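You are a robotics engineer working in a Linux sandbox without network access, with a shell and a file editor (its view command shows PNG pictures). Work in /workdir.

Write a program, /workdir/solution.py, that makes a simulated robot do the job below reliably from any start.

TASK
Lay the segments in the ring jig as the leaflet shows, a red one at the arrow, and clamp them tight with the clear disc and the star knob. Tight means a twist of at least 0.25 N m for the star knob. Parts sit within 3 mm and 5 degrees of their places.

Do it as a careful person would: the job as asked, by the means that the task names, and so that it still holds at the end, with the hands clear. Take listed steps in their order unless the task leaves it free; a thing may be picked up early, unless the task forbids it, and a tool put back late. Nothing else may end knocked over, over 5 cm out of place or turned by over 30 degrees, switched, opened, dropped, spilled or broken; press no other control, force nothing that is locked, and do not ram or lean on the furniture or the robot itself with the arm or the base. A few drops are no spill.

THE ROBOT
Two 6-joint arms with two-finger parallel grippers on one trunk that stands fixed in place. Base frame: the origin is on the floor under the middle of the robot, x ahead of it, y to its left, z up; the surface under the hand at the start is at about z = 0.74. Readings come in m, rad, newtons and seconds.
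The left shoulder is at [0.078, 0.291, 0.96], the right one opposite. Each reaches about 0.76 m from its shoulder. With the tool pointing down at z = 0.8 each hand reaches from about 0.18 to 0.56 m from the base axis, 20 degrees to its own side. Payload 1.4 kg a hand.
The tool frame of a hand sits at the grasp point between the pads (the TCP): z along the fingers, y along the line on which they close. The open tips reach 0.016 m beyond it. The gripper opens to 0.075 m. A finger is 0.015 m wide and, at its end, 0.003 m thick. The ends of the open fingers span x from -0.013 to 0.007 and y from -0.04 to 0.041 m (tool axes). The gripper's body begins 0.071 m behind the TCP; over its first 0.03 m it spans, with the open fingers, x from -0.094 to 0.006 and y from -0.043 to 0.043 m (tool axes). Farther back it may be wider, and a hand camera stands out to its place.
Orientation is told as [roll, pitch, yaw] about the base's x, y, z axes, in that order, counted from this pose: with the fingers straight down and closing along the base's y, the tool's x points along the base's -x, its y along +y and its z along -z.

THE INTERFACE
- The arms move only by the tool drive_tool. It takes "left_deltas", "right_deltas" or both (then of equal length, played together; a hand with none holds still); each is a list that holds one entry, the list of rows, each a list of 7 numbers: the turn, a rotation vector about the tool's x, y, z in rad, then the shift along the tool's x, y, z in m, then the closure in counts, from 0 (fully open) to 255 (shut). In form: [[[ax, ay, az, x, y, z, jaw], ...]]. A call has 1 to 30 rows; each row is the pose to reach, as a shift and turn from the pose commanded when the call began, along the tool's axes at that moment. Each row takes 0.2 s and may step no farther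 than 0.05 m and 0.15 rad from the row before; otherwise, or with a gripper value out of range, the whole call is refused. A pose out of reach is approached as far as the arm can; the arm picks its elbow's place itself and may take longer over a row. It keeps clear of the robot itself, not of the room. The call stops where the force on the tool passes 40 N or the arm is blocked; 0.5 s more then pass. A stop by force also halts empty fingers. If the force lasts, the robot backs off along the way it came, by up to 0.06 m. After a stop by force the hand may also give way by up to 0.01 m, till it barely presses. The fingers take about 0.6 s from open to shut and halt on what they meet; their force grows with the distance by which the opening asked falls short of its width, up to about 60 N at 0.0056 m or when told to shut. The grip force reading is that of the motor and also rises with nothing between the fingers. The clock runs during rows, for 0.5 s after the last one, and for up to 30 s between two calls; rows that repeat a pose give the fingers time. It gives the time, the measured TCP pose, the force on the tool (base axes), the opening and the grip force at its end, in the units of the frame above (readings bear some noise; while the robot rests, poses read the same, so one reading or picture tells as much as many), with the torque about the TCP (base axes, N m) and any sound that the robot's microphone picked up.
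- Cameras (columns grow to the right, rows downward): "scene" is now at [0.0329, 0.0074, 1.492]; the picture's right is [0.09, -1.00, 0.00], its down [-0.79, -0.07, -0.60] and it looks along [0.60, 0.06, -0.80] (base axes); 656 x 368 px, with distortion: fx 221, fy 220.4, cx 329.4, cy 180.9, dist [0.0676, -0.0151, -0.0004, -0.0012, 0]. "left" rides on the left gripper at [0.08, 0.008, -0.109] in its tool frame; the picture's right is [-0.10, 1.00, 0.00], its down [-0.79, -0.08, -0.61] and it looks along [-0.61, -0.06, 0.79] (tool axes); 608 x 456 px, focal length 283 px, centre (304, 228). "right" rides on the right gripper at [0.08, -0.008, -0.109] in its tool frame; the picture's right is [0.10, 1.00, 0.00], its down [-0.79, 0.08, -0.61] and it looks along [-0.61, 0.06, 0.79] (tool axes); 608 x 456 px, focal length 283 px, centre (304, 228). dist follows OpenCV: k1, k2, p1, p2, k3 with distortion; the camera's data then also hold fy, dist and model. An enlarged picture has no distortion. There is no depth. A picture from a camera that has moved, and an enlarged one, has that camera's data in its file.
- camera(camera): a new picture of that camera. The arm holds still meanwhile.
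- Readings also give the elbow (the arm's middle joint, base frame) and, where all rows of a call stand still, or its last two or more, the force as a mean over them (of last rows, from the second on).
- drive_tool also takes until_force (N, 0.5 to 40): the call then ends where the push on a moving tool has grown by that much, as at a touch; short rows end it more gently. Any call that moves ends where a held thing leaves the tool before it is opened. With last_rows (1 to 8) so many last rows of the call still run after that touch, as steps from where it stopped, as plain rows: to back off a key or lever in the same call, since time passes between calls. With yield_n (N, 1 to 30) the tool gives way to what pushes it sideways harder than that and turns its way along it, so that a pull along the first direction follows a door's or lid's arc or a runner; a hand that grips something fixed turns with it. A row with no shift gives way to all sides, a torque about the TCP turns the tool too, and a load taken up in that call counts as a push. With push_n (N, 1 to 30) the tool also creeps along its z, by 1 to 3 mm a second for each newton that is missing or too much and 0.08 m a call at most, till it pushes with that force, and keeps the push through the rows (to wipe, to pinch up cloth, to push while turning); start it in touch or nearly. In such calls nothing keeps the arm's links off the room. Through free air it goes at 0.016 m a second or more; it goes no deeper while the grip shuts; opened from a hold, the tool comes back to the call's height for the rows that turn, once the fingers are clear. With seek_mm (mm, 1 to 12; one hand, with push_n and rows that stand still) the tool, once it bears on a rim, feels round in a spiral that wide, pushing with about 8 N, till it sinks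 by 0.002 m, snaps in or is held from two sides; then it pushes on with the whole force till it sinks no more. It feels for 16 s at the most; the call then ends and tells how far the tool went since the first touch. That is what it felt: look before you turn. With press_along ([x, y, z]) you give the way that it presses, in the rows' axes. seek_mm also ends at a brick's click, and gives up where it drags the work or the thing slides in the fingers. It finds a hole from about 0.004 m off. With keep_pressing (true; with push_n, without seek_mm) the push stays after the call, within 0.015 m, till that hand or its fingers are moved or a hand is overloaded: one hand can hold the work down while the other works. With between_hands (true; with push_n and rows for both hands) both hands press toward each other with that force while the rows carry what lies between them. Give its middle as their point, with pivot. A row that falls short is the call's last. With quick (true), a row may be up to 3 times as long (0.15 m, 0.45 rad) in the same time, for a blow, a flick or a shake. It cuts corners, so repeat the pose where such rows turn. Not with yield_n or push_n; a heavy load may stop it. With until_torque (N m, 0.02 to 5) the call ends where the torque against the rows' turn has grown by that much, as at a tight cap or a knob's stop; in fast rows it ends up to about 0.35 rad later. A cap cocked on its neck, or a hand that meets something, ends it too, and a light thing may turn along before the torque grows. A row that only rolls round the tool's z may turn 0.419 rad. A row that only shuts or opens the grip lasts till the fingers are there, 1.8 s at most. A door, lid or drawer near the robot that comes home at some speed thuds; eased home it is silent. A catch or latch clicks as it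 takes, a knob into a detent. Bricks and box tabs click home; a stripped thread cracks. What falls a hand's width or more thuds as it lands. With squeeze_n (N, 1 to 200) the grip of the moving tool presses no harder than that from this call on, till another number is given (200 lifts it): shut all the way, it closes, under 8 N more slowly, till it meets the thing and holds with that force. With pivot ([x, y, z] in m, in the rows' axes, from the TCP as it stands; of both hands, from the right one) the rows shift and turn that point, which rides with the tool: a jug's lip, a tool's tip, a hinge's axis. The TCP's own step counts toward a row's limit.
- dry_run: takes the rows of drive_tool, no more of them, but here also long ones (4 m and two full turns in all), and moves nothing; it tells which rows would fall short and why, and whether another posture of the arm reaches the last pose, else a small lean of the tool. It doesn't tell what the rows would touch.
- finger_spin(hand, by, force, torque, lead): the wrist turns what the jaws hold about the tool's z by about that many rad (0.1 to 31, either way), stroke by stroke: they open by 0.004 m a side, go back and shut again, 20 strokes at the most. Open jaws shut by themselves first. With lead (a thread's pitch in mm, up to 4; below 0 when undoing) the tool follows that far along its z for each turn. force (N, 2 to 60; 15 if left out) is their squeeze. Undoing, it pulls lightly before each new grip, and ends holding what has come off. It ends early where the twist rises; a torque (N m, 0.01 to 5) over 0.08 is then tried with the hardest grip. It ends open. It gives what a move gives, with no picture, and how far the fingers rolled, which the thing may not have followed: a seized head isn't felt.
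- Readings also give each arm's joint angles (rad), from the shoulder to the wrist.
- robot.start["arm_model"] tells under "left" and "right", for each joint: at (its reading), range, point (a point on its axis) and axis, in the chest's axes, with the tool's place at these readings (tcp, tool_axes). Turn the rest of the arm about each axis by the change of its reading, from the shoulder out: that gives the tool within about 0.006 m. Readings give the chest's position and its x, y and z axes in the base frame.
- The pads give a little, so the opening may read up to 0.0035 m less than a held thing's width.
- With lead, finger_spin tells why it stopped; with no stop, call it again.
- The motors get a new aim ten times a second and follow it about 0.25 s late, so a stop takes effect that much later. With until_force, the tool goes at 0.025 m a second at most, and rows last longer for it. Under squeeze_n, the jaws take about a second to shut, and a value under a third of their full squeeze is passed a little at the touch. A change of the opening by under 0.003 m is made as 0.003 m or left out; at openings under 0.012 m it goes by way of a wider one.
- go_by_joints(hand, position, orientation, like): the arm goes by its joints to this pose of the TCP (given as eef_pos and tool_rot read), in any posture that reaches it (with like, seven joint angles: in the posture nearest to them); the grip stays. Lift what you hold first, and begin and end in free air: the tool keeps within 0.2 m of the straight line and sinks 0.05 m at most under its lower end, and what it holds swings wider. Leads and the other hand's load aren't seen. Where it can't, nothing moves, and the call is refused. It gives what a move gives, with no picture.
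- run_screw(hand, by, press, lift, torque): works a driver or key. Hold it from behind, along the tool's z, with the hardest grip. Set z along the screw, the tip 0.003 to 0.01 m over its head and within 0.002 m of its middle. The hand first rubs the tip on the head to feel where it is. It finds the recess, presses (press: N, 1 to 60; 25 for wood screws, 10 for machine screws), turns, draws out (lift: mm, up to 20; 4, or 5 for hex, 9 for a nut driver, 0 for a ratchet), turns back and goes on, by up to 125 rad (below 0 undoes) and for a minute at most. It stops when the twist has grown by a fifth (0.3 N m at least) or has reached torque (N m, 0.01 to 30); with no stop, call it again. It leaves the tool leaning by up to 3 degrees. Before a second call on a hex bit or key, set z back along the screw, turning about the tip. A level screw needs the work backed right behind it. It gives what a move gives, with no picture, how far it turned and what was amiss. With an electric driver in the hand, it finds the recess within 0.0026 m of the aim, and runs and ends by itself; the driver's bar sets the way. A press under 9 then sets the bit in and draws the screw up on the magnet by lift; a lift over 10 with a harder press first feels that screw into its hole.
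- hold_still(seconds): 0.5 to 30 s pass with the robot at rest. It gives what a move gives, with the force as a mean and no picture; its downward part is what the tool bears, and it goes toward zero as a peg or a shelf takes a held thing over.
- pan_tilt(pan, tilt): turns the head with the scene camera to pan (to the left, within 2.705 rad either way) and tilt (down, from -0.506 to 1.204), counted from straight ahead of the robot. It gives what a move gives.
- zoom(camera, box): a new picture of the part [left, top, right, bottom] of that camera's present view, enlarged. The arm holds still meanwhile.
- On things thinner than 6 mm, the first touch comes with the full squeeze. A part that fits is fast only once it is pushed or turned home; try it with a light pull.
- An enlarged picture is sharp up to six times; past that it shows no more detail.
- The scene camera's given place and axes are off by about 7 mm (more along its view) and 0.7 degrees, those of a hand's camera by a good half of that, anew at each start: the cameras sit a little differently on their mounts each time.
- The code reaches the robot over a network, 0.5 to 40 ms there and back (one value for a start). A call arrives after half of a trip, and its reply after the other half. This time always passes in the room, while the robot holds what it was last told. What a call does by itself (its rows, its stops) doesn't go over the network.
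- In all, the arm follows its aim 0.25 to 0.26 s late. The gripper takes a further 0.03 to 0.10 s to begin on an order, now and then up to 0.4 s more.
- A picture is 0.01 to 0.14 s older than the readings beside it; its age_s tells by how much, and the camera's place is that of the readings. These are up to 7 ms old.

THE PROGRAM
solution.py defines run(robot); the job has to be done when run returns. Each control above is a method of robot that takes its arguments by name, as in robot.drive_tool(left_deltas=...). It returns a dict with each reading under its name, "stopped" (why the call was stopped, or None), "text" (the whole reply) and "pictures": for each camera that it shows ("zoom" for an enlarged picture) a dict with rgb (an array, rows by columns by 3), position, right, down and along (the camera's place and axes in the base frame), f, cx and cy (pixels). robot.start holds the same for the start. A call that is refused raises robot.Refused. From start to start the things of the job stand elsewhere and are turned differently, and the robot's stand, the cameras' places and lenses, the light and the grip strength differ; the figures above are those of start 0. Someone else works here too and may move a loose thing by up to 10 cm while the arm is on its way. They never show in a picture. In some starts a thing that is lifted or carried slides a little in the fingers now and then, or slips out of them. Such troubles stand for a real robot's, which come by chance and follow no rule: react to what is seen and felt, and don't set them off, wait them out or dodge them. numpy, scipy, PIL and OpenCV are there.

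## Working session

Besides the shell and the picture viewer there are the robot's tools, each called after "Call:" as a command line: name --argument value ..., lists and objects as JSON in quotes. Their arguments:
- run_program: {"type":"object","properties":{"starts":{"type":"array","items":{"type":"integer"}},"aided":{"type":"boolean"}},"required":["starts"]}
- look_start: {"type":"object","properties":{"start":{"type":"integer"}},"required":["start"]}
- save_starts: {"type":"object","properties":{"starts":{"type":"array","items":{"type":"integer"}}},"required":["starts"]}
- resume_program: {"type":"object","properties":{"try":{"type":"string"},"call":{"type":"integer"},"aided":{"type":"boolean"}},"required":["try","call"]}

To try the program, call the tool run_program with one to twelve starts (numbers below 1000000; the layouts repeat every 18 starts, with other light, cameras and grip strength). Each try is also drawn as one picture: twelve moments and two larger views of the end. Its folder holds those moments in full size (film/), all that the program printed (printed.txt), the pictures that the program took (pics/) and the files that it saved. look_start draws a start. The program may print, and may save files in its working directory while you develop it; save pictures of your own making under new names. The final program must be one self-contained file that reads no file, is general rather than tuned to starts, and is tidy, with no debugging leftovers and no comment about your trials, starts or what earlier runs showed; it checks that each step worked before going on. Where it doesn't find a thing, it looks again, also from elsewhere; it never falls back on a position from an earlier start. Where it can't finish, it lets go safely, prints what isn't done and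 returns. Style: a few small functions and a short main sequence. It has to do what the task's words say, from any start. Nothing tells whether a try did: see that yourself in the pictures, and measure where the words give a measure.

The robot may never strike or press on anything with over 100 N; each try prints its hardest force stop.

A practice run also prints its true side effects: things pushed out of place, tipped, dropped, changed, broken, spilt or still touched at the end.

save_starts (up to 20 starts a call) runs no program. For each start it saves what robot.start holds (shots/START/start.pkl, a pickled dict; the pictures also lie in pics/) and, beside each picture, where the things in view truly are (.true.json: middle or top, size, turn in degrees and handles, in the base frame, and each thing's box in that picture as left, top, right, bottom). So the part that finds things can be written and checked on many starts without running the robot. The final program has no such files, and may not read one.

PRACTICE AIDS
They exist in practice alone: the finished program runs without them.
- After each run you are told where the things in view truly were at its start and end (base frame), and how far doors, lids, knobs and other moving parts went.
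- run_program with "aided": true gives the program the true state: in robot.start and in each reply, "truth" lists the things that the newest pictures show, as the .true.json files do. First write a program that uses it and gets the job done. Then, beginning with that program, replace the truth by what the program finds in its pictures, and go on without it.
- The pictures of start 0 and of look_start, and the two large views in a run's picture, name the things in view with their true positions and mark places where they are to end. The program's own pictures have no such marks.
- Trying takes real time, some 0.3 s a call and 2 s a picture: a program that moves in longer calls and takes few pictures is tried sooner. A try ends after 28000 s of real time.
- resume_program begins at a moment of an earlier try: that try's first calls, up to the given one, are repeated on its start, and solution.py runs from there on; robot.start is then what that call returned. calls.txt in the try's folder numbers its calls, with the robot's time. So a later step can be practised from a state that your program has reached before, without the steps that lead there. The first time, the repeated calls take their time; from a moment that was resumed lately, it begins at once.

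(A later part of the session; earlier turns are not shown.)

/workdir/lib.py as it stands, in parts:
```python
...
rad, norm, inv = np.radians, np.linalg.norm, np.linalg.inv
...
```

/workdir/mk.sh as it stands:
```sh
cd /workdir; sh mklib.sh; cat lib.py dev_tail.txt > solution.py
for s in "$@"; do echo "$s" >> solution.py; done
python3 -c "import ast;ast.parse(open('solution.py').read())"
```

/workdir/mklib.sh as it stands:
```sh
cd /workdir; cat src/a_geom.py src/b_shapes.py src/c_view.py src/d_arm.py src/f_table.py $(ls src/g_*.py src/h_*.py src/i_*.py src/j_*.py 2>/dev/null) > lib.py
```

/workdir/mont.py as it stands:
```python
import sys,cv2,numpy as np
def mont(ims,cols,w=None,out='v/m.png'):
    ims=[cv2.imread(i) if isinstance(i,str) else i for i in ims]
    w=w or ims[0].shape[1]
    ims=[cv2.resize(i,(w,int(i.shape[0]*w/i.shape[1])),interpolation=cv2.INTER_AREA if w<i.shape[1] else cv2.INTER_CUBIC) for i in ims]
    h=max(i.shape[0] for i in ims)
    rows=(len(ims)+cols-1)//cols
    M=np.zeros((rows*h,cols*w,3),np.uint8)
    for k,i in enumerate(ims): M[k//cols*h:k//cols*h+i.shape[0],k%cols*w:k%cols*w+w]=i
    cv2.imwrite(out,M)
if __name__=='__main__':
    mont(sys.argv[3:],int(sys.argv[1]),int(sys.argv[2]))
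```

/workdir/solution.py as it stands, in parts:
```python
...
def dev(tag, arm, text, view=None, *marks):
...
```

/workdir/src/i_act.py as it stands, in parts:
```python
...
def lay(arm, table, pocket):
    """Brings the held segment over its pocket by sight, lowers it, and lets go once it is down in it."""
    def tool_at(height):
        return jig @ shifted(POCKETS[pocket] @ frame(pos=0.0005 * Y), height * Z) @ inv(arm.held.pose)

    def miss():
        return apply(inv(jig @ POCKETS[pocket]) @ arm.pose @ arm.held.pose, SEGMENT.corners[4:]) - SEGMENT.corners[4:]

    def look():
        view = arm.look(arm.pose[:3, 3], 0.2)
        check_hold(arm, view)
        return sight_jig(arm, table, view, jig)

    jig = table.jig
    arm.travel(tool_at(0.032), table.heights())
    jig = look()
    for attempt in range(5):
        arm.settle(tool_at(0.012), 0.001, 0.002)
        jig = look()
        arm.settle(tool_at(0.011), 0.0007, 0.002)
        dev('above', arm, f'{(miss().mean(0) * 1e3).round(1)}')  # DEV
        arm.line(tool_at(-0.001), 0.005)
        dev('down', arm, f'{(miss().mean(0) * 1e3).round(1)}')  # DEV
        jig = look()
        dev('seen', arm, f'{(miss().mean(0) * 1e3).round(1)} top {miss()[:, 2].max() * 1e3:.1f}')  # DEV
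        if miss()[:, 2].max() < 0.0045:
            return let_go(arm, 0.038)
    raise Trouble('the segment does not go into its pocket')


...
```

```bash
cd /workdir/runs/012_start7 && cat dev.txt | cut -c1-200 | head -90
```

```text
[21 0s] cal l 0.57 [ 0.0094  0.0103 -0.0018] d001_cal.jpg
[25 0s] cal l 0.60 [-0.0069 -0.0066 -0.0105] d002_cal.jpg
[29 0s] cal l 0.59 [ 0.0004  0.0037 -0.0025] d003_cal.jpg
[33 0s] cal l 0.61 [-0.0001 -0.0008  0.0008] d004_cal.jpg
[37 0s] cal l 0.61 [0.0006 0.0015 0.001 ] d005_cal.jpg
[41 0s] cal l 0.59 [ 0.0021 -0.0012  0.0008] d006_cal.jpg
[45 0s] cal l 0.58 [-0.0018 -0.0011 -0.0003] d007_cal.jpg
[49 0s] cal l 0.62 [0.0017 0.0011 0.0015] d008_cal.jpg
[51 52s] calibrated l [8, np.float64(0.76), array([ 1.8, -0.2, -1.7,  0.4]), array([ 0.007,  0.016, -0.007, -0.06 ,  0.03 , -0.031]), array([-0.0096,  0.0207,  0.0028]), array([ 0.0858,  0.0068, -0.10
[55 0s] cal r 0.65 [-0.0045 -0.01   -0.01  ] d009_cal.jpg
[59 0s] cal r 0.63 [0.0028 0.0029 0.0109] d010_cal.jpg
[63 0s] cal r 0.67 [-0.0008  0.0006  0.0018] d011_cal.jpg
[67 0s] cal r 0.60 [ 0.0047 -0.0009  0.0021] d012_cal.jpg
[71 0s] cal r 0.67 [-0.0003  0.001   0.0001] d013_cal.jpg
[75 0s] cal r 0.61 [-0.0002 -0.001  -0.0002] d014_cal.jpg
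[79 0s] cal r 0.61 [0.0005 0.0003 0.0004] d015_cal.jpg
[83 0s] cal r 0.62 [-0.0013 -0.     -0.0003] d016_cal.jpg
[85 95s] calibrated r [8, np.float64(0.88), array([ 3.6,  0.2, -6.4, -0.1]), array([ 0.008,  0.008,  0.011, -0.043,  0.006, -0.08 ]), array([-0.0013, -0.0011,  0.0056]), array([ 0.0793, -0.0118, -0.10
[87 0s] survey  filled [] loose rrrdddpppppp 
[87 0s] move l red at [0.419 0.209 0.768] cost 1.8 w 0.03 room 0.009 pocket 0 
[91 0s] take l 0.80 off [-1.5  6.2  0.8] 0.8deg d017_take.jpg
[96 107s] grip l width 0.0292 miss [-1.3  1.6 -3.3] 
[99 0s] hold l 0.87 moved [-0.1 -0.1 -3. ] 1.3deg d018_hold.jpg
[99 0s] place l 1 100.00 
[111 0s] survey  filled [] loose rrdddppppppr 
[111 0s] move r red at [ 0.324 -0.002  0.75 ] cost 0.7 w 0.03 room 0.009 pocket 0 
[115 0s] take r 0.83 off [-1.2  1.2 -0.9] 0.6deg d019_take.jpg
[120 143s] grip r width 0.0292 miss [-2.1 -1.5 -2.2] 
[123 0s] hold r 0.84 moved [-3.1 -0.  -2. ] 1.4deg d020_hold.jpg
[123 0s] place r 0 0.02 
[127 0s] hold r 0.84 moved [-0.  0.  0.] 0.1deg d021_hold.jpg
[127 0s] jig r 0.69 off [-1.8  0.3 -1. ] 0.1deg d022_jig.jpg
[136 0s] hold r 0.84 moved [ 0.2 -0.1 -0.2] 0.3deg d023_hold.jpg
[136 0s] jig r 0.66 off [-0.2 -0.1  0.7] 0.1deg d024_jig.jpg
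[138 160s] above r [-0.2  0.8 10. ] 
[139 162s] down r [-0.2  0.4  4. ] 
[141 0s] hold r 0.84 moved [ 0.4 -0.2 -0.4] 0.7deg d025_hold.jpg
[141 0s] jig r 0.67 off [-0.3  0.5 -1.4] 0.1deg d026_jig.jpg
[141 0s] seen r [-1.2 -0.   5.7] top 5.8 
[145 0s] hold r 0.84 moved [-0.4  0.2  0.4] 0.7deg d027_hold.jpg
[145 0s] jig r 0.66 off [0.4 0.3 1.3] 0.2deg d028_jig.jpg
[152 172s] above r [ 1.6 -0.8 12.2] 
[153 174s] down r [0.9 0.3 4.1] 
[155 0s] hold r 0.85 moved [ 0.  0. -0.] 0.1deg d029_hold.jpg
[155 0s] jig r 0.66 off [ 0.3 -0.8 -1.1] 0.2deg d030_jig.jpg
[155 0s] seen r [1.4 0.5 5.3] top 5.4 
[160 0s] hold r 0.84 moved [ 0.  -0.  -0.1] 0.1deg d031_hold.jpg
[160 0s] jig r 0.66 off [-0.2 -0.5  1.5] 0.1deg d032_jig.jpg
[167 186s] above r [ 0.6 -0.8 12.8] 
[168 187s] down r [ 0.1 -0.4  3.9] 
[170 0s] hold r 0.84 moved [ 0.   0.1 -0. ] 0.4deg d033_hold.jpg
[170 0s] jig r 0.67 off [ 0.   0.4 -1.6] 0.2deg d034_jig.jpg
[170 0s] seen r [-0.3 -0.1  5.4] top 5.5 
[173 0s] hold r 0.83 moved [-0.1 -0.2  0.1] 1.4deg d035_hold.jpg
[173 0s] jig r 0.66 off [-0.2 -0.2  1.1] 0.1deg d036_jig.jpg
[180 197s] above r [-1.9  2.6  8.2] 
[181 199s] down r [-0.6  1.3  4.2] 
[183 0s] hold r 0.83 moved [ 0.4 -0.2 -0.4] 0.7deg d037_hold.jpg
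[183 0s] jig r 0.67 off [-0.2  0.5 -1.1] 0.2deg d038_jig.jpg
[183 0s] seen r [-1.5  1.   5.7] top 5.9 
[186 0s] hold r 0.86 moved [-0.3  0.2  0.3] 0.6deg d039_hold.jpg
[186 0s] jig r 0.68 off [-0.4  0.4  1.1] 0.1deg d040_jig.jpg
[193 208s] above r [ 2.2 -0.2 13.4] 
[194 210s] down r [1.  0.8 4.4] 
[196 0s] hold r 0.85 moved [-0.1  0.1  0.1] 0.1deg d041_hold.jpg
[196 0s] jig r 0.66 off [ 0.9 -0.8 -0.9] 0.2deg d042_jig.jpg
[196 0s] seen r [1.6 1.8 5.1] top 5.2 
[201 0s] survey  filled [] loose rrdddpppppp 
[203 0s] hold r 0.80 moved [ 0.  -0.   0.1] 0.4deg d043_hold.jpg
[203 0s] place r 0 0.02 
[207 0s] hold r 0.82 moved [-0.1  0.1 -0. ] 0.5deg d044_hold.jpg
[207 0s] jig r 0.69 off [-1.  -1.3 -1. ] 0.2deg d045_jig.jpg
[216 0s] hold r 0.83 moved [ 0.1 -0.1 -0.1] 0.7deg d046_hold.jpg
[216 0s] jig r 0.66 off [-0.2  0.3  0.6] 0.1deg d047_jig.jpg
[218 236s] above r [ 0.5  1.1 10.3] 
[219 237s] down r [ 0.4 -0.5  4.3] 
[221 0s] hold r 0.84 moved [ 0.1  0.1 -0.2] 1.0deg d048_hold.jpg
[221 0s] jig r 0.67 off [-0.6  0.8 -0.7] 0.2deg d049_jig.jpg
[221 0s] seen r [-0.3 -0.8  5.4] top 5.6 
[225 0s] hold r 0.85 moved [-0.  -0.   0.1] 0.2deg d050_hold.jpg
[225 0s] jig r 0.66 off [-0.3  0.2  1. ] 0.1deg d051_jig.jpg
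[227 243s] above r [-0.1  0.1 10.3] 
[228 244s] down r [ 1.1 -0.4  4.3] 
[230 0s] hold r 0.85 moved [ 0.9 -0.4 -1. ] 1.2deg d052_hold.jpg
[230 0s] jig r 0.66 off [ 0.3  0.9 -1.3] 0.1deg d053_jig.jpg
[230 0s] seen r [-0.9 -0.4  6.6] top 6.8 
[239 0s] hold r 0.85 moved [-1.1  0.4  1.2] 1.2deg d054_hold.jpg
[239 0s] jig r 0.67 off [ 0.5 -0.2  1.1] 0.2deg d055_jig.jpg
[243 256s] above r [-0.2  1.  10.4] 
[244 258s] down r [0.6 0.3 4.4] 
```

```bash
cd /workdir && R=runs/012_start7; python3 mont.py 2 900 $R/d017_take.jpg $R/d023_hold.jpg $R/d025_hold.jpg $R/d026_jig.jpg
```

```text
(no output)
```

View /workdir/v/m.png

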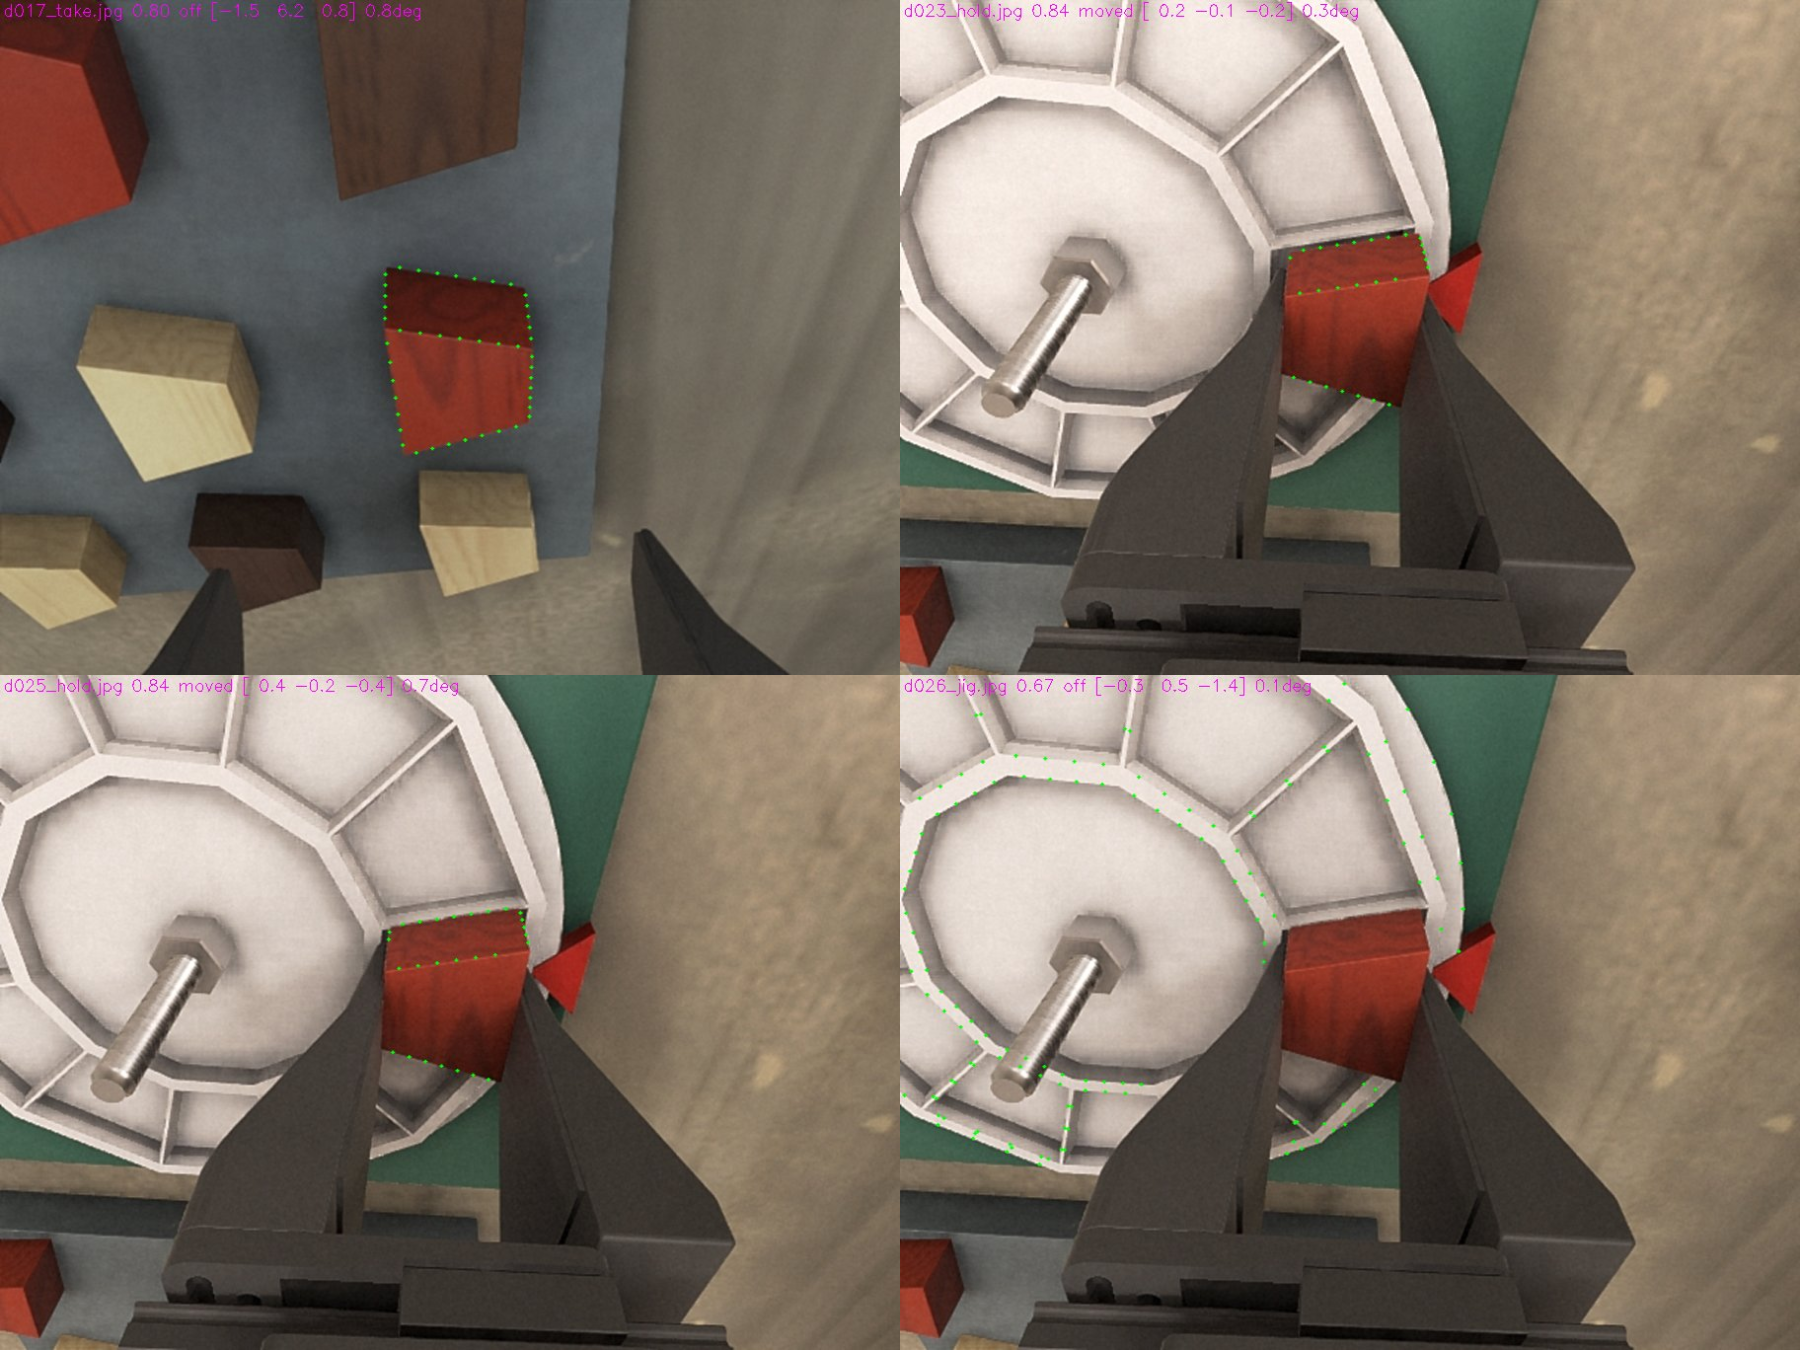

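```bash
cd /workdir && cat > t22.py <<'E'
from lib import *
import pickle,sys
np.set_printoptions(precision=1,suppress=True,linewidth=190)
d=pickle.load(open(f'runs/{sys.argv[1]}/dev.pkl','rb'))
V=d['views']
for i,v in enumerate(V):
    if 'hold' in v['name'] or 'take' in v['name']:
        p=v['marks'][0]
        ts=[t for t in v['truth'] if 'segment' in t['name'] and 'board' not in t['name']]
        t=min(ts,key=lambda t:norm(np.array(t['centre'])-p[:3,3]))
        j=V[i+1]['marks'][0] if i+1<len(V) and 'jig' in V[i+1]['name'] else None
        jt=[t for t in v['truth'] if 'jig' in t['name']]
        print(v['name'],'in tool',(inv(v['tool'])@p)[:3,3]*1e3,'est',p[:3,3]*1e3,'true',np.array(t['centre'])*1e3,t['tilt'],t['yaw'], 'rel jig',(inv(j)@p)[:3,3]*1e3 if j is not None else '')
E
python3 t22.py 012_start7 | head -20
```

```text
d017_take.jpg in tool [19.2  9.2 73.9] est [417.5 215.3 768.7] true [424. 202. 768.] 0 -93.0 rel jig 
d018_hold.jpg in tool [ 3.4 -0.1 11.5] est [417.5 214.5 810.8] true [425. 202. 810.] 0 -93.0 rel jig 
d019_take.jpg in tool [ 1.   0.9 75.7] est [322.6  -0.8 749. ] true [327.  -8. 750.] 0 44.0 rel jig 
d020_hold.jpg in tool [-3.1 -0.  12.5] est [323.    0.8 788.6] true [328.  -7. 789.] 0 44.0 rel jig 
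d021_hold.jpg in tool [-3.1 -0.  12.6] est [412.4 -85.8 797.1] true [417. -94. 799.] 1 90.0 rel jig [63.1  2.8 58. ]
d023_hold.jpg in tool [-2.9 -0.1 12.4] est [409.5 -83.8 773.9] true [414. -92. 775.] 1 90.0 rel jig [65.8  0.7 34. ]
d025_hold.jpg in tool [-2.6 -0.3 12. ] est [412.  -83.7 770.7] true [417. -92. 773.] 0 90.0 rel jig [63.   1.1 32.1]
d027_hold.jpg in tool [-3.  -0.  12.4] est [412.  -81.5 778.3] true [417. -91. 780.] 0 90.0 rel jig [63.4 -1.  38.6]
d029_hold.jpg in tool [-3.   0.  12.4] est [412.2 -81.7 770.4] true [417. -90. 773.] 1 90.0 rel jig [63.5 -1.4 31.7]
d031_hold.jpg in tool [-2.9 -0.  12.3] est [412.2 -83.3 776.9] true [417. -91. 778.] 1 90.0 rel jig [63.3 -0.3 36.8]
d033_hold.jpg in tool [-2.9  0.  12.3] est [412.7 -83.5 770.6] true [417. -92. 773.] 1 89.0 rel jig [62.9  0.3 31.8]
d035_hold.jpg in tool [-3.  -0.2 12.4] est [412.3 -83.9 776. ] true [417. -92. 777.] 1 89.0 rel jig [63.1  0.6 36.2]
d037_hold.jpg in tool [-2.6 -0.3 12. ] est [411.2 -84.3 770.9] true [416. -93. 773.] 1 90.0 rel jig [64.   1.4 32.1]
d039_hold.jpg in tool [-2.9 -0.1 12.3] est [411.  -82.5 776.1] true [416. -91. 777.] 1 90.0 rel jig [63.8 -0.2 36.2]
d041_hold.jpg in tool [-3.  -0.  12.4] est [410.8 -81.6 770.5] true [415. -90. 773.] 0 90.0 rel jig [64.8 -1.6 31.5]
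d043_hold.jpg in tool [-3.  -0.1 12.4] est [ 173.9 -491.8 1085. ] true [ 170. -492. 1080.] 33 -53.0 rel jig 
d044_hold.jpg in tool [-3.1 -0.  12.4] est [412.3 -83.9 796.2] true [416. -91. 798.] 1 90.0 rel jig [64.  -0.5 57.1]
d046_hold.jpg in tool [-3.  -0.1 12.4] est [410.9 -85.8 775.3] true [415. -93. 777.] 1 90.0 rel jig [65.2  1.7 35.5]
d048_hold.jpg in tool [-2.8  0.  12.2] est [413.4 -83.8 770.8] true [418. -92. 773.] 1 90.0 rel jig [62.   0.3 31.8]
d050_hold.jpg in tool [-2.9 -0.  12.2] est [412.8 -83.5 776.8] true [418. -92. 778.] 1 90.0 rel jig [62.3  0.1 36.8]
```

```bash
cd /workdir && sed -i 's/if miss()\[:, 2\].max() < 0.0045:/if miss()[:, 2].max() < 0.0075:/' src/i_act.py && sh mk.sh "STEPS=4" && python3 - <<'E'
import pickle,cv2
d=pickle.load(open('/workdir/runs/012_start7/dev.pkl','rb'))
v=[v for v in d['views'] if v['name'].startswith('d026')][0]
cv2.imwrite('/workdir/v/m.png',cv2.resize(v['rgb'][40:260,180:420,::-1],None,fx=5,fy=5,interpolation=cv2.INTER_CUBIC))
E
```

```text
(no output)
```

View /workdir/v/m.png

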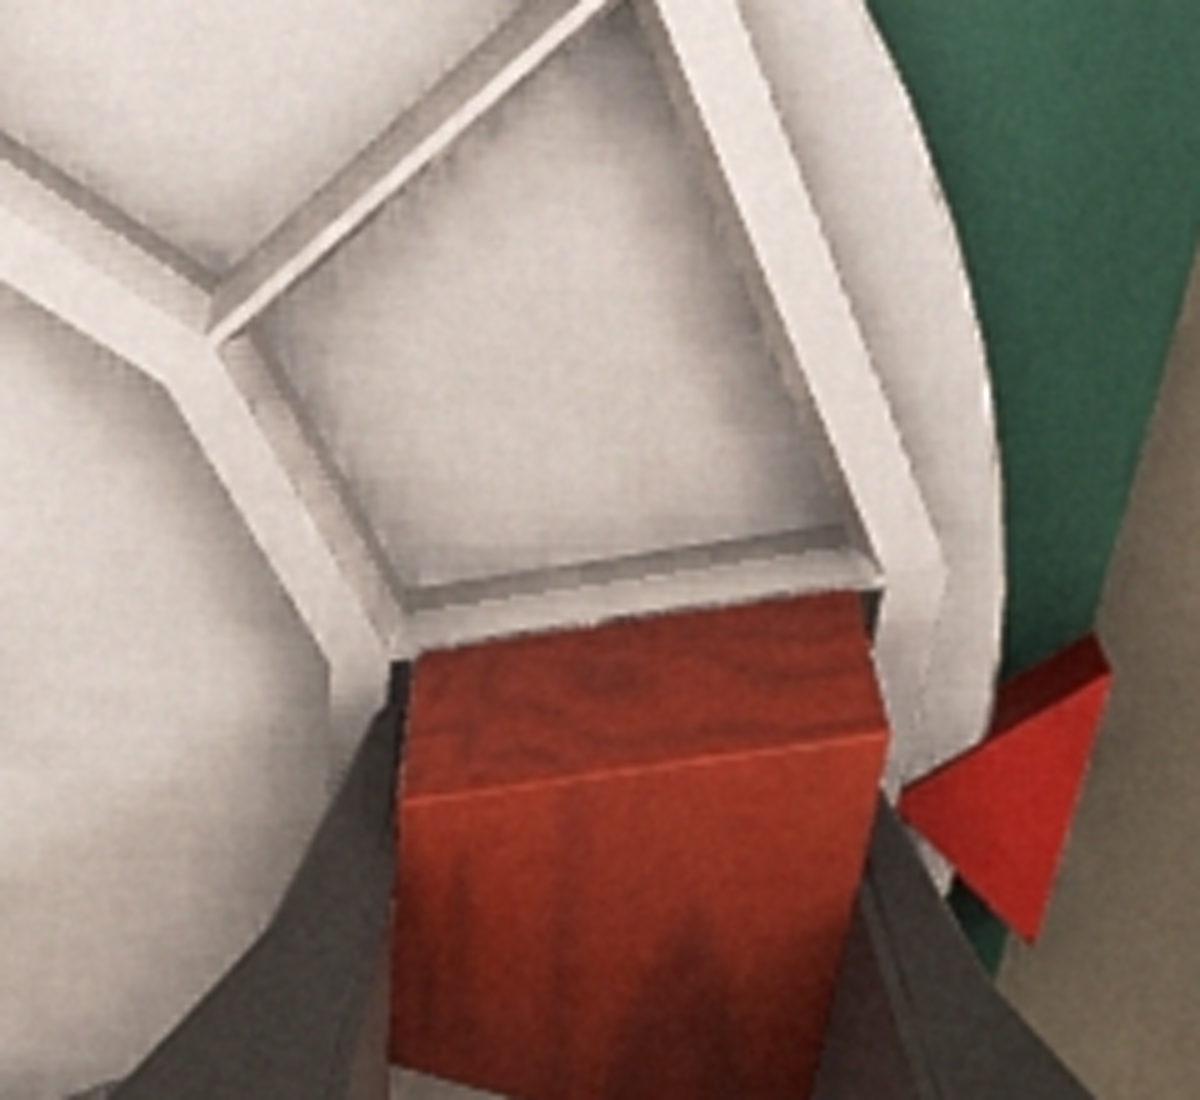

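Call:
run_program --starts '[7]' --aided true

```text
start 7: the program ran to its end; ended at 247 s after 211 calls; force stops 0; side effects: none; picture: runs/013_start7/film.png
truly, at the start (base frame, m): ring jig middle [0.48, -0.09, 0.775], turned -90.0 degrees; red wood segment middle [0.49, 0.138, 0.768], turned -96.0 degrees; pale wood segment middle [0.424, 0.266, 0.768], turned -86.0 degrees; dark wood segment middle [0.556, 0.202, 0.768], turned -90.0 degrees; pale wood segment middle [0.424, 0.074, 0.768], turned -83.0 degrees; red wood segment middle [0.424, 0.202, 0.768], turned -93.0 degrees; pale wood segment middle [0.556, 0.138, 0.768], turned -96.0 degrees; dark wood segment middle [0.49, 0.266, 0.768], turned -86.0 degrees; pale wood segment middle [0.49, 0.074, 0.768], turned -90.0 degrees; red wood segment middle [0.57, 0.06, 0.768], turned 83.0 degrees; pale wood segment middle [0.49, 0.202, 0.768], turned -93.0 degrees; dark wood segment middle [0.424, 0.138, 0.768], turned -96.0 degrees; pale wood segment middle [0.556, 0.266, 0.768], turned -86.0 degrees; press disc middle [0.432, -0.445, 0.769], turned -122.0 degrees; star knob middle [0.401, -0.292, 0.769], turned -117.0 degrees; segment board middle [0.49, 0.17, 0.749], turned -90.0 degrees
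truly, at the end (base frame, m): ring jig middle [0.48, -0.09, 0.775], turned -90.0 degrees; red wood segment middle [0.511, -0.145, 0.766], turned -149.0 degrees; pale wood segment middle [0.424, 0.266, 0.768], turned -86.0 degrees; dark wood segment middle [0.556, 0.201, 0.768], turned -90.0 degrees; pale wood segment middle [0.424, 0.074, 0.768], turned -83.0 degrees; red wood segment middle [0.417, -0.09, 0.766], turned 90.0 degrees; pale wood segment middle [0.556, 0.137, 0.768], turned -96.0 degrees; dark wood segment middle [0.49, 0.265, 0.768], turned -86.0 degrees; pale wood segment middle [0.49, 0.073, 0.768], turned -90.0 degrees; red wood segment middle [0.325, -0.011, 0.75], turned -47.0 degrees; pale wood segment middle [0.49, 0.202, 0.768], turned -93.0 degrees; dark wood segment middle [0.424, 0.138, 0.768], turned -96.0 degrees; pale wood segment middle [0.556, 0.265, 0.768], turned -86.0 degrees; press disc middle [0.432, -0.445, 0.769], turned -122.0 degrees; star knob middle [0.401, -0.292, 0.769], turned -117.0 degrees; segment board middle [0.49, 0.169, 0.749], turned -90.0 degrees
```

```bash
cd /workdir && tail -n +19 runs/013_start7/dev.txt | cut -c1-150; python3 t22.py 013_start7
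```

```text
[87 0s] survey  filled [] loose rrrdddpppppp 
[87 0s] move l red at [0.419 0.209 0.768] cost 1.8 w 0.03 room 0.009 pocket 0 
[91 0s] take l 0.81 off [-1.6  6.4  0.4] 1.0deg d017_take.jpg
[99 111s] grip l width 0.0292 miss [ 1.5 -1.2 -0.8] 
[102 0s] hold l 0.87 moved [-1.2 -0.1 -0.7] 1.2deg d018_hold.jpg
[102 0s] place l 0 0.51 
[106 0s] hold l 0.85 moved [-0.4 -0.   0.6] 0.6deg d019_hold.jpg
[106 0s] jig l 0.60 off [-2.3 -2.  -0.7] 0.3deg d020_jig.jpg
[114 0s] hold l 0.82 moved [ 0.2  0.2 -0.2] 0.6deg d021_hold.jpg
[114 0s] jig l 0.59 off [0.  1.1 0.4] 0.1deg d022_jig.jpg
[115 129s] above l [-0.3  1.   9.7] 
[116 131s] down l [-1.8  0.6  3.1] 
[118 0s] hold l 0.65 moved [-6.8  2.1  8.8] 8.6deg d023_hold.jpg
[118 0s] jig l 0.60 off [-0.5  0.  -0.6] 0.2deg d024_jig.jpg
[118 0s] seen l [-11.7  -2.5  -2. ] top -0.3 
[125 0s] survey  filled [0] loose rrdddpppppp 
[125 0s] move l red at [0.486 0.146 0.768] cost 1.9 w 0.03 room 0.009 pocket 8 
[129 0s] take l 0.86 off [-1.9 -0.4  0.1] 0.3deg d025_take.jpg
[132 150s] grip l width 0.0292 miss [-1.9  1.3 -2. ] 
[135 0s] hold l 0.85 moved [-2.2  0.2 -1.3] 1.3deg d026_hold.jpg
[135 0s] place l 0 100.00 
[147 0s] survey  filled [0] loose rdddppppppr 
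[147 0s] move r red at [ 0.327 -0.002  0.75 ] cost 0.7 w 0.03 room 0.009 pocket 4 
[151 0s] take r 0.84 off [ 0.7  0.7 -0.8] 0.6deg d027_take.jpg
[159 184s] grip r width 0.0292 miss [ 0.9 -0.1 -1.4] 
[162 0s] hold r 0.85 moved [-0.3 -0.  -0.6] 1.4deg d028_hold.jpg
[162 0s] place r 4 0.07 
[166 0s] hold r 0.84 moved [ 0.5 -0.3 -0.9] 2.6deg d029_hold.jpg
[166 0s] jig r 0.67 off [ 0.3 -1.5 -0.4] 0.3deg d030_jig.jpg
[170 0s] hold r 0.84 moved [-0.4  0.5  0.8] 4.6deg d031_hold.jpg
[170 0s] jig r 0.64 off [0.4 1.  0.8] 0.3deg d032_jig.jpg
[177 201s] above r [ 1.1 -0.3  9.1] 
[178 203s] down r [-1.7 -0.2  3.7] 
[180 0s] hold r 0.81 moved [ 0.2 -0.2 -0.3] 2.7deg d033_hold.jpg
[180 0s] jig r 0.66 off [-0.3 -0.5 -1. ] 0.2deg d034_jig.jpg
[180 0s] seen r [-2.2  0.   5.2] top 5.7 
[187 0s] survey  filled [0, 4] loose rdddpppppp 
[187 0s] move l red at [0.566 0.068 0.768] cost 4.8 w 0.038 room 0.009 pocket None 
[191 0s] take l 0.88 off [ 3.8  1.9 -1.6] 0.8deg d035_take.jpg
[197 226s] grip l width 0.0360 miss [0.3 1.9 1.6] 
[200 0s] hold l 0.81 moved [ 0.5 -1.6  0.4] 3.7deg d036_hold.jpg
[200 0s] place l 0 100.00 
d017_take.jpg in tool [20.4  5.7 72.7] est [417.5 215.5 768.4] true [424. 202. 768.] 0 -93.0 rel jig 
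d018_hold.jpg in tool [ 2.3 -0.1 13.8] est [416.7 215.2 809.9] true [424. 202. 809.] 0 -93.0 rel jig 
d019_hold.jpg in tool [ 1.9 -0.2 14.4] est [412.2 -84.1 798.2] true [417. -87. 799.] 1 90.0 rel jig [62.9 -0.9 58.6]
d021_hold.jpg in tool [ 2.1 -0.  14.1] est [412.  -84.6 776.1] true [417. -89. 777.] 1 89.0 rel jig [62.9  0.7 36.3]
d023_hold.jpg in tool [-4.7  2.1 22.9] est [413.1 -95.2 763.7] true [417. -90. 770.] 1 89.0 rel jig [61.4 11.4 24.4]
d025_take.jpg in tool [24.9  1.  68.6] est [483.8 145.3 768.1] true [490. 138. 768.] 0 -96.0 rel jig 
d026_hold.jpg in tool [-5.7  0.2 16.7] est [483.2 144.2 807.4] true [489. 137. 806.] 0 -96.0 rel jig 
d027_take.jpg in tool [ 4.   0.6 73.5] est [327.2  -1.4 749.2] true [329.  -8. 750.] 0 -136.0 rel jig 
d028_hold.jpg in tool [-3.8 -0.  13.9] est [326.3  -2.5 789.6] true [330. -12. 790.] 0 -137.0 rel jig 
d029_hold.jpg in tool [-3.3 -0.4 13. ] est [ 507.3 -139.4  798.1] true [ 508. -147.  799.] 1 -151.0 rel jig [-29.5  55.8  58.2]
d031_hold.jpg in tool [-3.7  0.1 13.8] est [ 509.3 -137.9  776.8] true [ 509. -147.  778.] 1 -150.0 rel jig [-31.1  55.1  36.3]
d033_hold.jpg in tool [-3.5 -0.1 13.6] est [ 511.1 -136.5  771.1] true [ 512. -144.  773.] 3 -152.0 rel jig [-33.3  53.1  31.6]
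d035_take.jpg in tool [14.8  1.5 73.2] est [570.1  70.  766.4] true [570.  60. 768.] 0 83.0 rel jig 
d036_hold.jpg in tool [-10.7  -1.6  17.9] est [569.   69.1 802.3] true [569.  60. 802.] 1 78.0 rel jig 
```

```bash
cd /workdir && cat > t23.py <<'E'
from lib import *
import pickle,sys
np.set_printoptions(precision=1,suppress=True,linewidth=220,floatmode='fixed',sign=' ')
d=pickle.load(open(f'runs/{sys.argv[1]}/dev.pkl','rb'))
prev={}
for k,side,start,pose,got,goal,angles,aim in d['LOG'][int(sys.argv[2]):int(sys.argv[3])]:
    f=lambda v:' '.join(f'{x:6.1f}' for x in v)
    print(k[0],side[0],'mv',f((pose-start)[:3,3]*1e3),'| miss',f((got-pose)[:3,3]*1e3),'| dq',f((angles-prev.get(side,angles))[:5]*1e3),'| aim-q',f((aim-angles)*1e3), '| z',f([pose[2,3]*1e3]))
    prev[side]=angles
E
python3 t23.py 012_start7 16 75
```

```text
l l mv    7.1   -3.3  -25.6 | miss    5.7   -1.8    1.8 | dq    0.0    0.0    0.0    0.0    0.0 | aim-q   -4.9   17.7  -12.2    3.3    6.4   -2.8 | z  842.7
l l mv   -7.1    8.0  -33.2 | miss   -2.1    0.0   -2.9 | dq   11.1   40.1   90.6 -112.8   -1.0 | aim-q    5.1   14.9    1.9   -1.3   -1.9    4.2 | z  811.5
l l mv    2.1   -0.0  -25.1 | miss   -2.9    0.9   -1.6 | dq    0.0   55.6   25.1  -71.7   -0.5 | aim-q    5.2   14.0    8.4  -15.5   -3.8   -4.7 | z  783.5
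s l mv    2.9   -0.9    1.6 | miss   -1.2    0.7   -3.4 | dq    1.3    2.1    4.2  -15.5    1.1 | aim-q    3.9   10.3    0.6   -3.7   -5.2   -2.7 | z  783.5
s l mv    1.2   -0.7    3.4 | miss   -1.3    1.0   -3.5 | dq    0.0    1.6   -2.3    3.7   -1.3 | aim-q    2.9    5.4   -4.0    1.3   -5.0    1.6 | z  783.5
l l mv    1.3   -1.6   43.3 | miss   -0.1    0.5   -0.6 | dq    0.0  -78.7  -56.7  132.2   -3.4 | aim-q    3.3  -18.8  -11.5   10.1    8.2    5.9 | z  823.5
l l mv   13.7  -18.0  -76.3 | miss   -0.5    1.8    0.1 | dq -467.8  117.0  -84.1 -123.5  789.8 | aim-q   -7.8   20.3  -21.1   -8.2    2.6   -5.5 | z  791.9
l l mv    0.2   -1.5  -30.1 | miss   -1.3    2.6   -0.5 | dq   -1.4   61.6   25.4  -79.9   -0.5 | aim-q   -8.0   17.3    7.5  -15.5   -9.4    0.7 | z  761.9
l l mv    0.5   -0.5   40.0 | miss   -1.2    0.9   -0.5 | dq   -0.7  -79.3  -28.2  108.9   -4.3 | aim-q   -1.0  -15.0  -17.1   10.3   -5.1    3.0 | z  800.2
l r mv    9.1    9.1  -44.1 | miss   -0.4    0.6    0.5 | dq    0.0    0.0    0.0    0.0    0.0 | aim-q    4.1   21.1  -19.2   -5.0    9.8   -0.0 | z  824.5
l r mv   -1.1    0.4  -33.2 | miss   -0.4   -1.6   -2.6 | dq    4.5   61.9   43.8  -97.8    7.1 | aim-q    4.0   13.7    5.3   -4.0    3.5   -9.3 | z  791.5
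l r mv    0.4    1.6  -25.4 | miss   -1.7   -2.0   -2.1 | dq    0.8   52.4   25.0  -74.9   -5.2 | aim-q    4.0   15.8    2.6   -5.8   -8.2   -7.0 | z  763.5
s r mv    1.7    2.0    2.1 | miss   -1.8   -2.1   -2.3 | dq    0.0    2.0   -2.5    2.5   -0.2 | aim-q    3.9   13.6   -3.3   -4.1   -8.1   -4.5 | z  763.5
s r mv    1.8    2.1    2.3 | miss   -1.7   -1.7   -1.9 | dq    0.4    0.2   -2.3    2.0   -0.0 | aim-q    3.5   11.6   -7.3   -4.0   -8.0   -3.4 | z  763.5
l r mv    2.1    1.5   42.2 | miss   -2.0   -0.7   -2.3 | dq    0.0  -74.1  -36.9  110.8   -2.0 | aim-q   -1.2  -19.8  -17.4   12.0    6.4    5.6 | z  803.5
l r mv   -0.9   -1.1  -59.5 | miss   -1.1   -2.5   -1.3 | dq -207.6  -11.6   -6.5   30.0   25.0 | aim-q   -1.8   15.6    7.2  -11.6    3.6    7.4 | z  811.0
l r mv   -0.5    2.7  -19.6 | miss   -1.5   -3.9   -1.7 | dq    0.9   29.3   38.8  -68.1   -0.2 | aim-q    8.9   18.0    0.6   -7.6   -4.7    7.2 | z  790.2
s r mv    1.5    3.9    1.7 | miss   -3.1   -3.4   -3.4 | dq    2.3    4.3    0.2    0.7   -1.7 | aim-q   10.5   15.4   -9.5   -5.5   -4.2    4.4 | z  790.2
s r mv    3.1    3.4    3.4 | miss    1.0    2.0   -2.3 | dq    4.6    8.4  -23.0    1.9   -1.2 | aim-q    8.0    5.1    3.4   -5.3   -2.9    2.5 | z  790.2
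s r mv   -1.0   -2.0    2.3 | miss    1.0    2.0   -2.1 | dq    0.0   -0.4   -0.1    0.5    0.0 | aim-q    6.4   -3.0   11.9   -5.1   -1.8    1.3 | z  790.2
s r mv   -1.0   -2.0    2.1 | miss    0.5    1.7   -2.0 | dq    0.0   -2.4    4.1   -1.7   -0.0 | aim-q    4.8   -8.8   16.2   -3.2   -0.7   -0.0 | z  790.2
s r mv   -0.5   -1.7    2.0 | miss   -1.9   -0.4   -3.6 | dq    0.0    0.2    8.5    0.4    1.6 | aim-q    3.2  -15.3   12.9   -2.0   -1.3   -0.8 | z  790.2
s r mv    1.9    0.4    3.6 | miss   -2.5   -0.6   -3.8 | dq    0.0   -1.0    2.7   -1.0   -0.7 | aim-q    1.6  -20.7    8.5    0.2   -0.8   -2.9 | z  790.2
l r mv    2.3    0.6    3.4 | miss   -0.8    1.0   -0.9 | dq   -1.5   -7.2    0.0   -2.8   -7.1 | aim-q   -6.7  -16.5  -14.7    7.8   -7.0   -7.9 | z  789.7
s r mv    0.8   -1.0    0.9 | miss   -0.3   -0.2   -1.0 | dq   -2.2    0.0    0.8   -0.3    2.2 | aim-q   -6.7  -17.0  -17.8   11.2   -8.4   -6.8 | z  789.7
l r mv    0.2    0.2  -11.0 | miss    0.1   -0.4    5.0 | dq   -2.0    6.1   14.1  -26.9   -3.6 | aim-q   -4.7   32.1    5.9  -13.4   -5.8    2.1 | z  777.7
l r mv   -0.4    1.0    6.3 | miss   -1.2   -0.1   -1.1 | dq   -0.2   -5.8  -12.8   27.7  -10.9 | aim-q   -4.8  -23.0   -5.5    0.6   -4.6   -6.9 | z  789.0
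s r mv    1.2    0.1    1.1 | miss    0.6    0.6    1.6 | dq   -0.3   -6.1   -1.6   -1.0    1.9 | aim-q   -4.6  -22.5    2.1   -6.8   -3.8   -4.8 | z  789.0
l r mv   -0.2   -0.8   -1.1 | miss    0.8   -0.6    0.6 | dq    0.4   -1.4    6.0   -8.8   12.0 | aim-q    6.4   -8.7   14.8  -11.6    7.7    4.9 | z  789.6
s r mv   -0.8    0.6   -0.6 | miss   -1.2   -1.8   -1.5 | dq    0.0    0.5    9.2   -3.9   -0.9 | aim-q    8.3   -8.8    7.1   -8.1    8.3    1.7 | z  789.6
s r mv    1.2    1.8    1.5 | miss   -1.8   -1.1   -1.9 | dq    3.9   -0.9    3.8   -3.9    3.5 | aim-q    6.3   -7.9   -2.5   -1.5    5.2    0.5 | z  789.6
s r mv    1.8    1.1    1.9 | miss   -1.9   -0.9   -1.7 | dq    0.5   -0.2   -0.4    0.7   -0.0 | aim-q    4.7   -6.9  -11.0    3.6    2.8   -1.7 | z  789.6
s r mv    1.9    0.9    1.7 | miss   -1.0   -0.2   -1.1 | dq    0.0    0.1   -3.2    0.4   -0.3 | aim-q    3.1   -6.0  -16.3    8.5    0.7   -3.0 | z  789.6
s r mv    1.0    0.2    1.1 | miss    0.8    1.3    1.1 | dq    0.0    1.0  -12.3    7.8   -1.0 | aim-q    1.5   -6.1   -9.9    5.7   -0.5   -3.5 | z  789.6
s r mv   -0.8   -1.3   -1.1 | miss    1.1    1.6    1.2 | dq    0.0   -1.2    1.3   -2.9   -0.3 | aim-q   -0.1   -4.8   -7.4    7.3   -1.5   -4.7 | z  789.6
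l r mv   -1.1   -1.5  -13.2 | miss    0.2    0.9    5.1 | dq    0.0   14.8    8.7  -19.1   -0.9 | aim-q   -3.7   25.4   18.3  -24.0   -5.0   -5.1 | z  777.6
l r mv    0.1   -1.3    6.7 | miss   -0.7    0.9   -1.5 | dq    0.0   -6.9   -9.9   22.3    1.8 | aim-q   -6.2  -19.6  -12.7   12.9    3.8    7.5 | z  789.5
s r mv    0.7   -0.9    1.5 | miss   -0.8    0.8   -1.1 | dq    0.0    1.5   -4.1    5.4    0.3 | aim-q   -8.1  -24.0   -8.4    9.0    4.5    7.4 | z  789.5
s r mv    0.8   -0.8    1.1 | miss   -0.3   -0.0   -0.4 | dq   -2.9   -2.7    1.5   -0.1   -1.5 | aim-q   -7.0  -25.4   -6.4    6.2    6.8    8.2 | z  789.5
l r mv   -0.2   -0.3    0.6 | miss   -3.9   -2.7   -2.9 | dq    0.0   -5.6   21.5   -6.8    1.6 | aim-q   -5.5  -14.8   -3.3    7.6    7.4   -4.9 | z  789.9
s r mv    3.9    2.7    2.9 | miss   -3.1   -2.0   -1.9 | dq    0.0    1.4   -7.3    5.3   -0.8 | aim-q   -5.3  -15.3   -9.1    5.5    8.9   -6.4 | z  789.9
s r mv    3.1    2.0    1.9 | miss   -1.3   -1.6   -0.0 | dq    0.0   -1.9   -4.7    1.9    3.9 | aim-q   -5.0  -13.6  -11.6    2.5    6.3   -4.8 | z  789.9
s r mv    1.3    1.6    0.0 | miss    1.4    0.6    1.6 | dq    0.0   -0.8   -7.4   -3.0   -1.1 | aim-q   -4.8  -11.5   -7.6    2.9    5.7   -3.9 | z  789.9
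s r mv   -1.4   -0.6   -1.6 | miss    1.3    0.3    2.1 | dq    0.0   -0.2   -1.4    3.6    0.9 | aim-q   -4.5   -9.4   -3.7   -0.9    3.8   -2.1 | z  789.9
s r mv   -1.3   -0.3   -2.1 | miss    1.2    0.2    1.9 | dq    0.0    0.1    0.8   -0.8   -0.0 | aim-q   -4.3   -7.3   -0.9   -3.2    2.2   -0.7 | z  789.9
s r mv   -1.2   -0.2   -1.9 | miss    1.3    0.6    1.8 | dq    0.0   -0.2    0.3   -1.4   -1.5 | aim-q   -4.0   -5.1    1.8   -4.2    2.1    0.9 | z  789.9
l r mv   -1.3   -0.6  -13.8 | miss    0.7    0.0    4.9 | dq    0.0   12.1   17.0  -32.1    1.0 | aim-q   -1.5   29.5   10.1  -14.1   -1.2    3.6 | z  777.9
l r mv   -0.5    0.4    6.6 | miss   -0.2   -0.9   -1.0 | dq    0.0   -4.5  -15.6   30.8    0.3 | aim-q    3.1  -21.7   -7.4    4.1    1.9    4.5 | z  789.5
l r mv   -0.2    0.6    1.2 | miss    1.2    2.0    2.0 | dq    0.0    5.0  -24.9   24.7  -11.0 | aim-q   -2.7   17.9   -6.7    8.4   -6.2   -5.1 | z  789.6
s r mv   -1.2   -2.0   -2.0 | miss    0.4    1.1   -1.2 | dq    0.0    8.8   -1.3    0.2    1.6 | aim-q   -4.1   10.7   -0.4    6.1   -6.4   -1.5 | z  789.6
s r mv   -0.4   -1.1    1.2 | miss    0.5    1.1   -1.1 | dq    0.0    0.0   -0.5    0.5   -0.0 | aim-q   -5.5    5.1    6.1    3.4   -6.3    1.8 | z  789.6
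s r mv   -0.5   -1.1    1.1 | miss   -0.4    0.7   -0.8 | dq   -0.0   -1.8    2.4    1.6   -0.6 | aim-q   -6.9    1.4   10.2   -0.8   -5.5    2.2 | z  789.6
s r mv    0.4   -0.7    0.8 | miss   -0.7    0.5   -1.1 | dq   -0.2    1.3   -0.7    1.7   -0.5 | aim-q   -8.1   -3.9   15.5   -6.4   -4.4    3.4 | z  789.6
s r mv    0.7   -0.5    1.1 | miss   -2.0   -1.7   -2.9 | dq   -2.2   -0.9   10.5   -5.3    0.5 | aim-q   -7.1   -8.1   10.2   -6.3   -4.0    5.6 | z  789.6
s r mv    2.0    1.7    2.9 | miss   -2.0   -1.8   -2.8 | dq    0.0   -1.2    1.8   -2.1    1.1 | aim-q   -6.6  -11.2    5.2   -5.2   -4.5    4.3 | z  789.6
l r mv    1.9    1.8   -9.2 | miss   -0.8   -0.6    5.2 | dq    0.0    2.3   11.5  -25.7   -2.0 | aim-q   -2.1   32.1    6.4  -17.8   -3.2    2.2 | z  777.6
l r mv    0.5    1.2    6.3 | miss   -0.6   -0.1   -0.8 | dq    0.0  -11.7   -3.8   13.6   -7.0 | aim-q   -4.9  -18.8  -10.2    8.2   -9.7   -2.8 | z  789.1
l r mv    0.2   -0.1    1.2 | miss    1.0   -1.4    0.0 | dq   -0.2   -7.3    9.0  -11.9   12.6 | aim-q    3.7  -12.9    1.7   -0.9    2.5    4.3 | z  789.6
s r mv   -1.0    1.4   -0.0 | miss    0.8   -1.2   -0.0 | dq    0.0    1.0   -1.8    2.4   -1.3 | aim-q    5.4  -11.4   -1.4    3.1   -0.6    0.6 | z  789.6
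```

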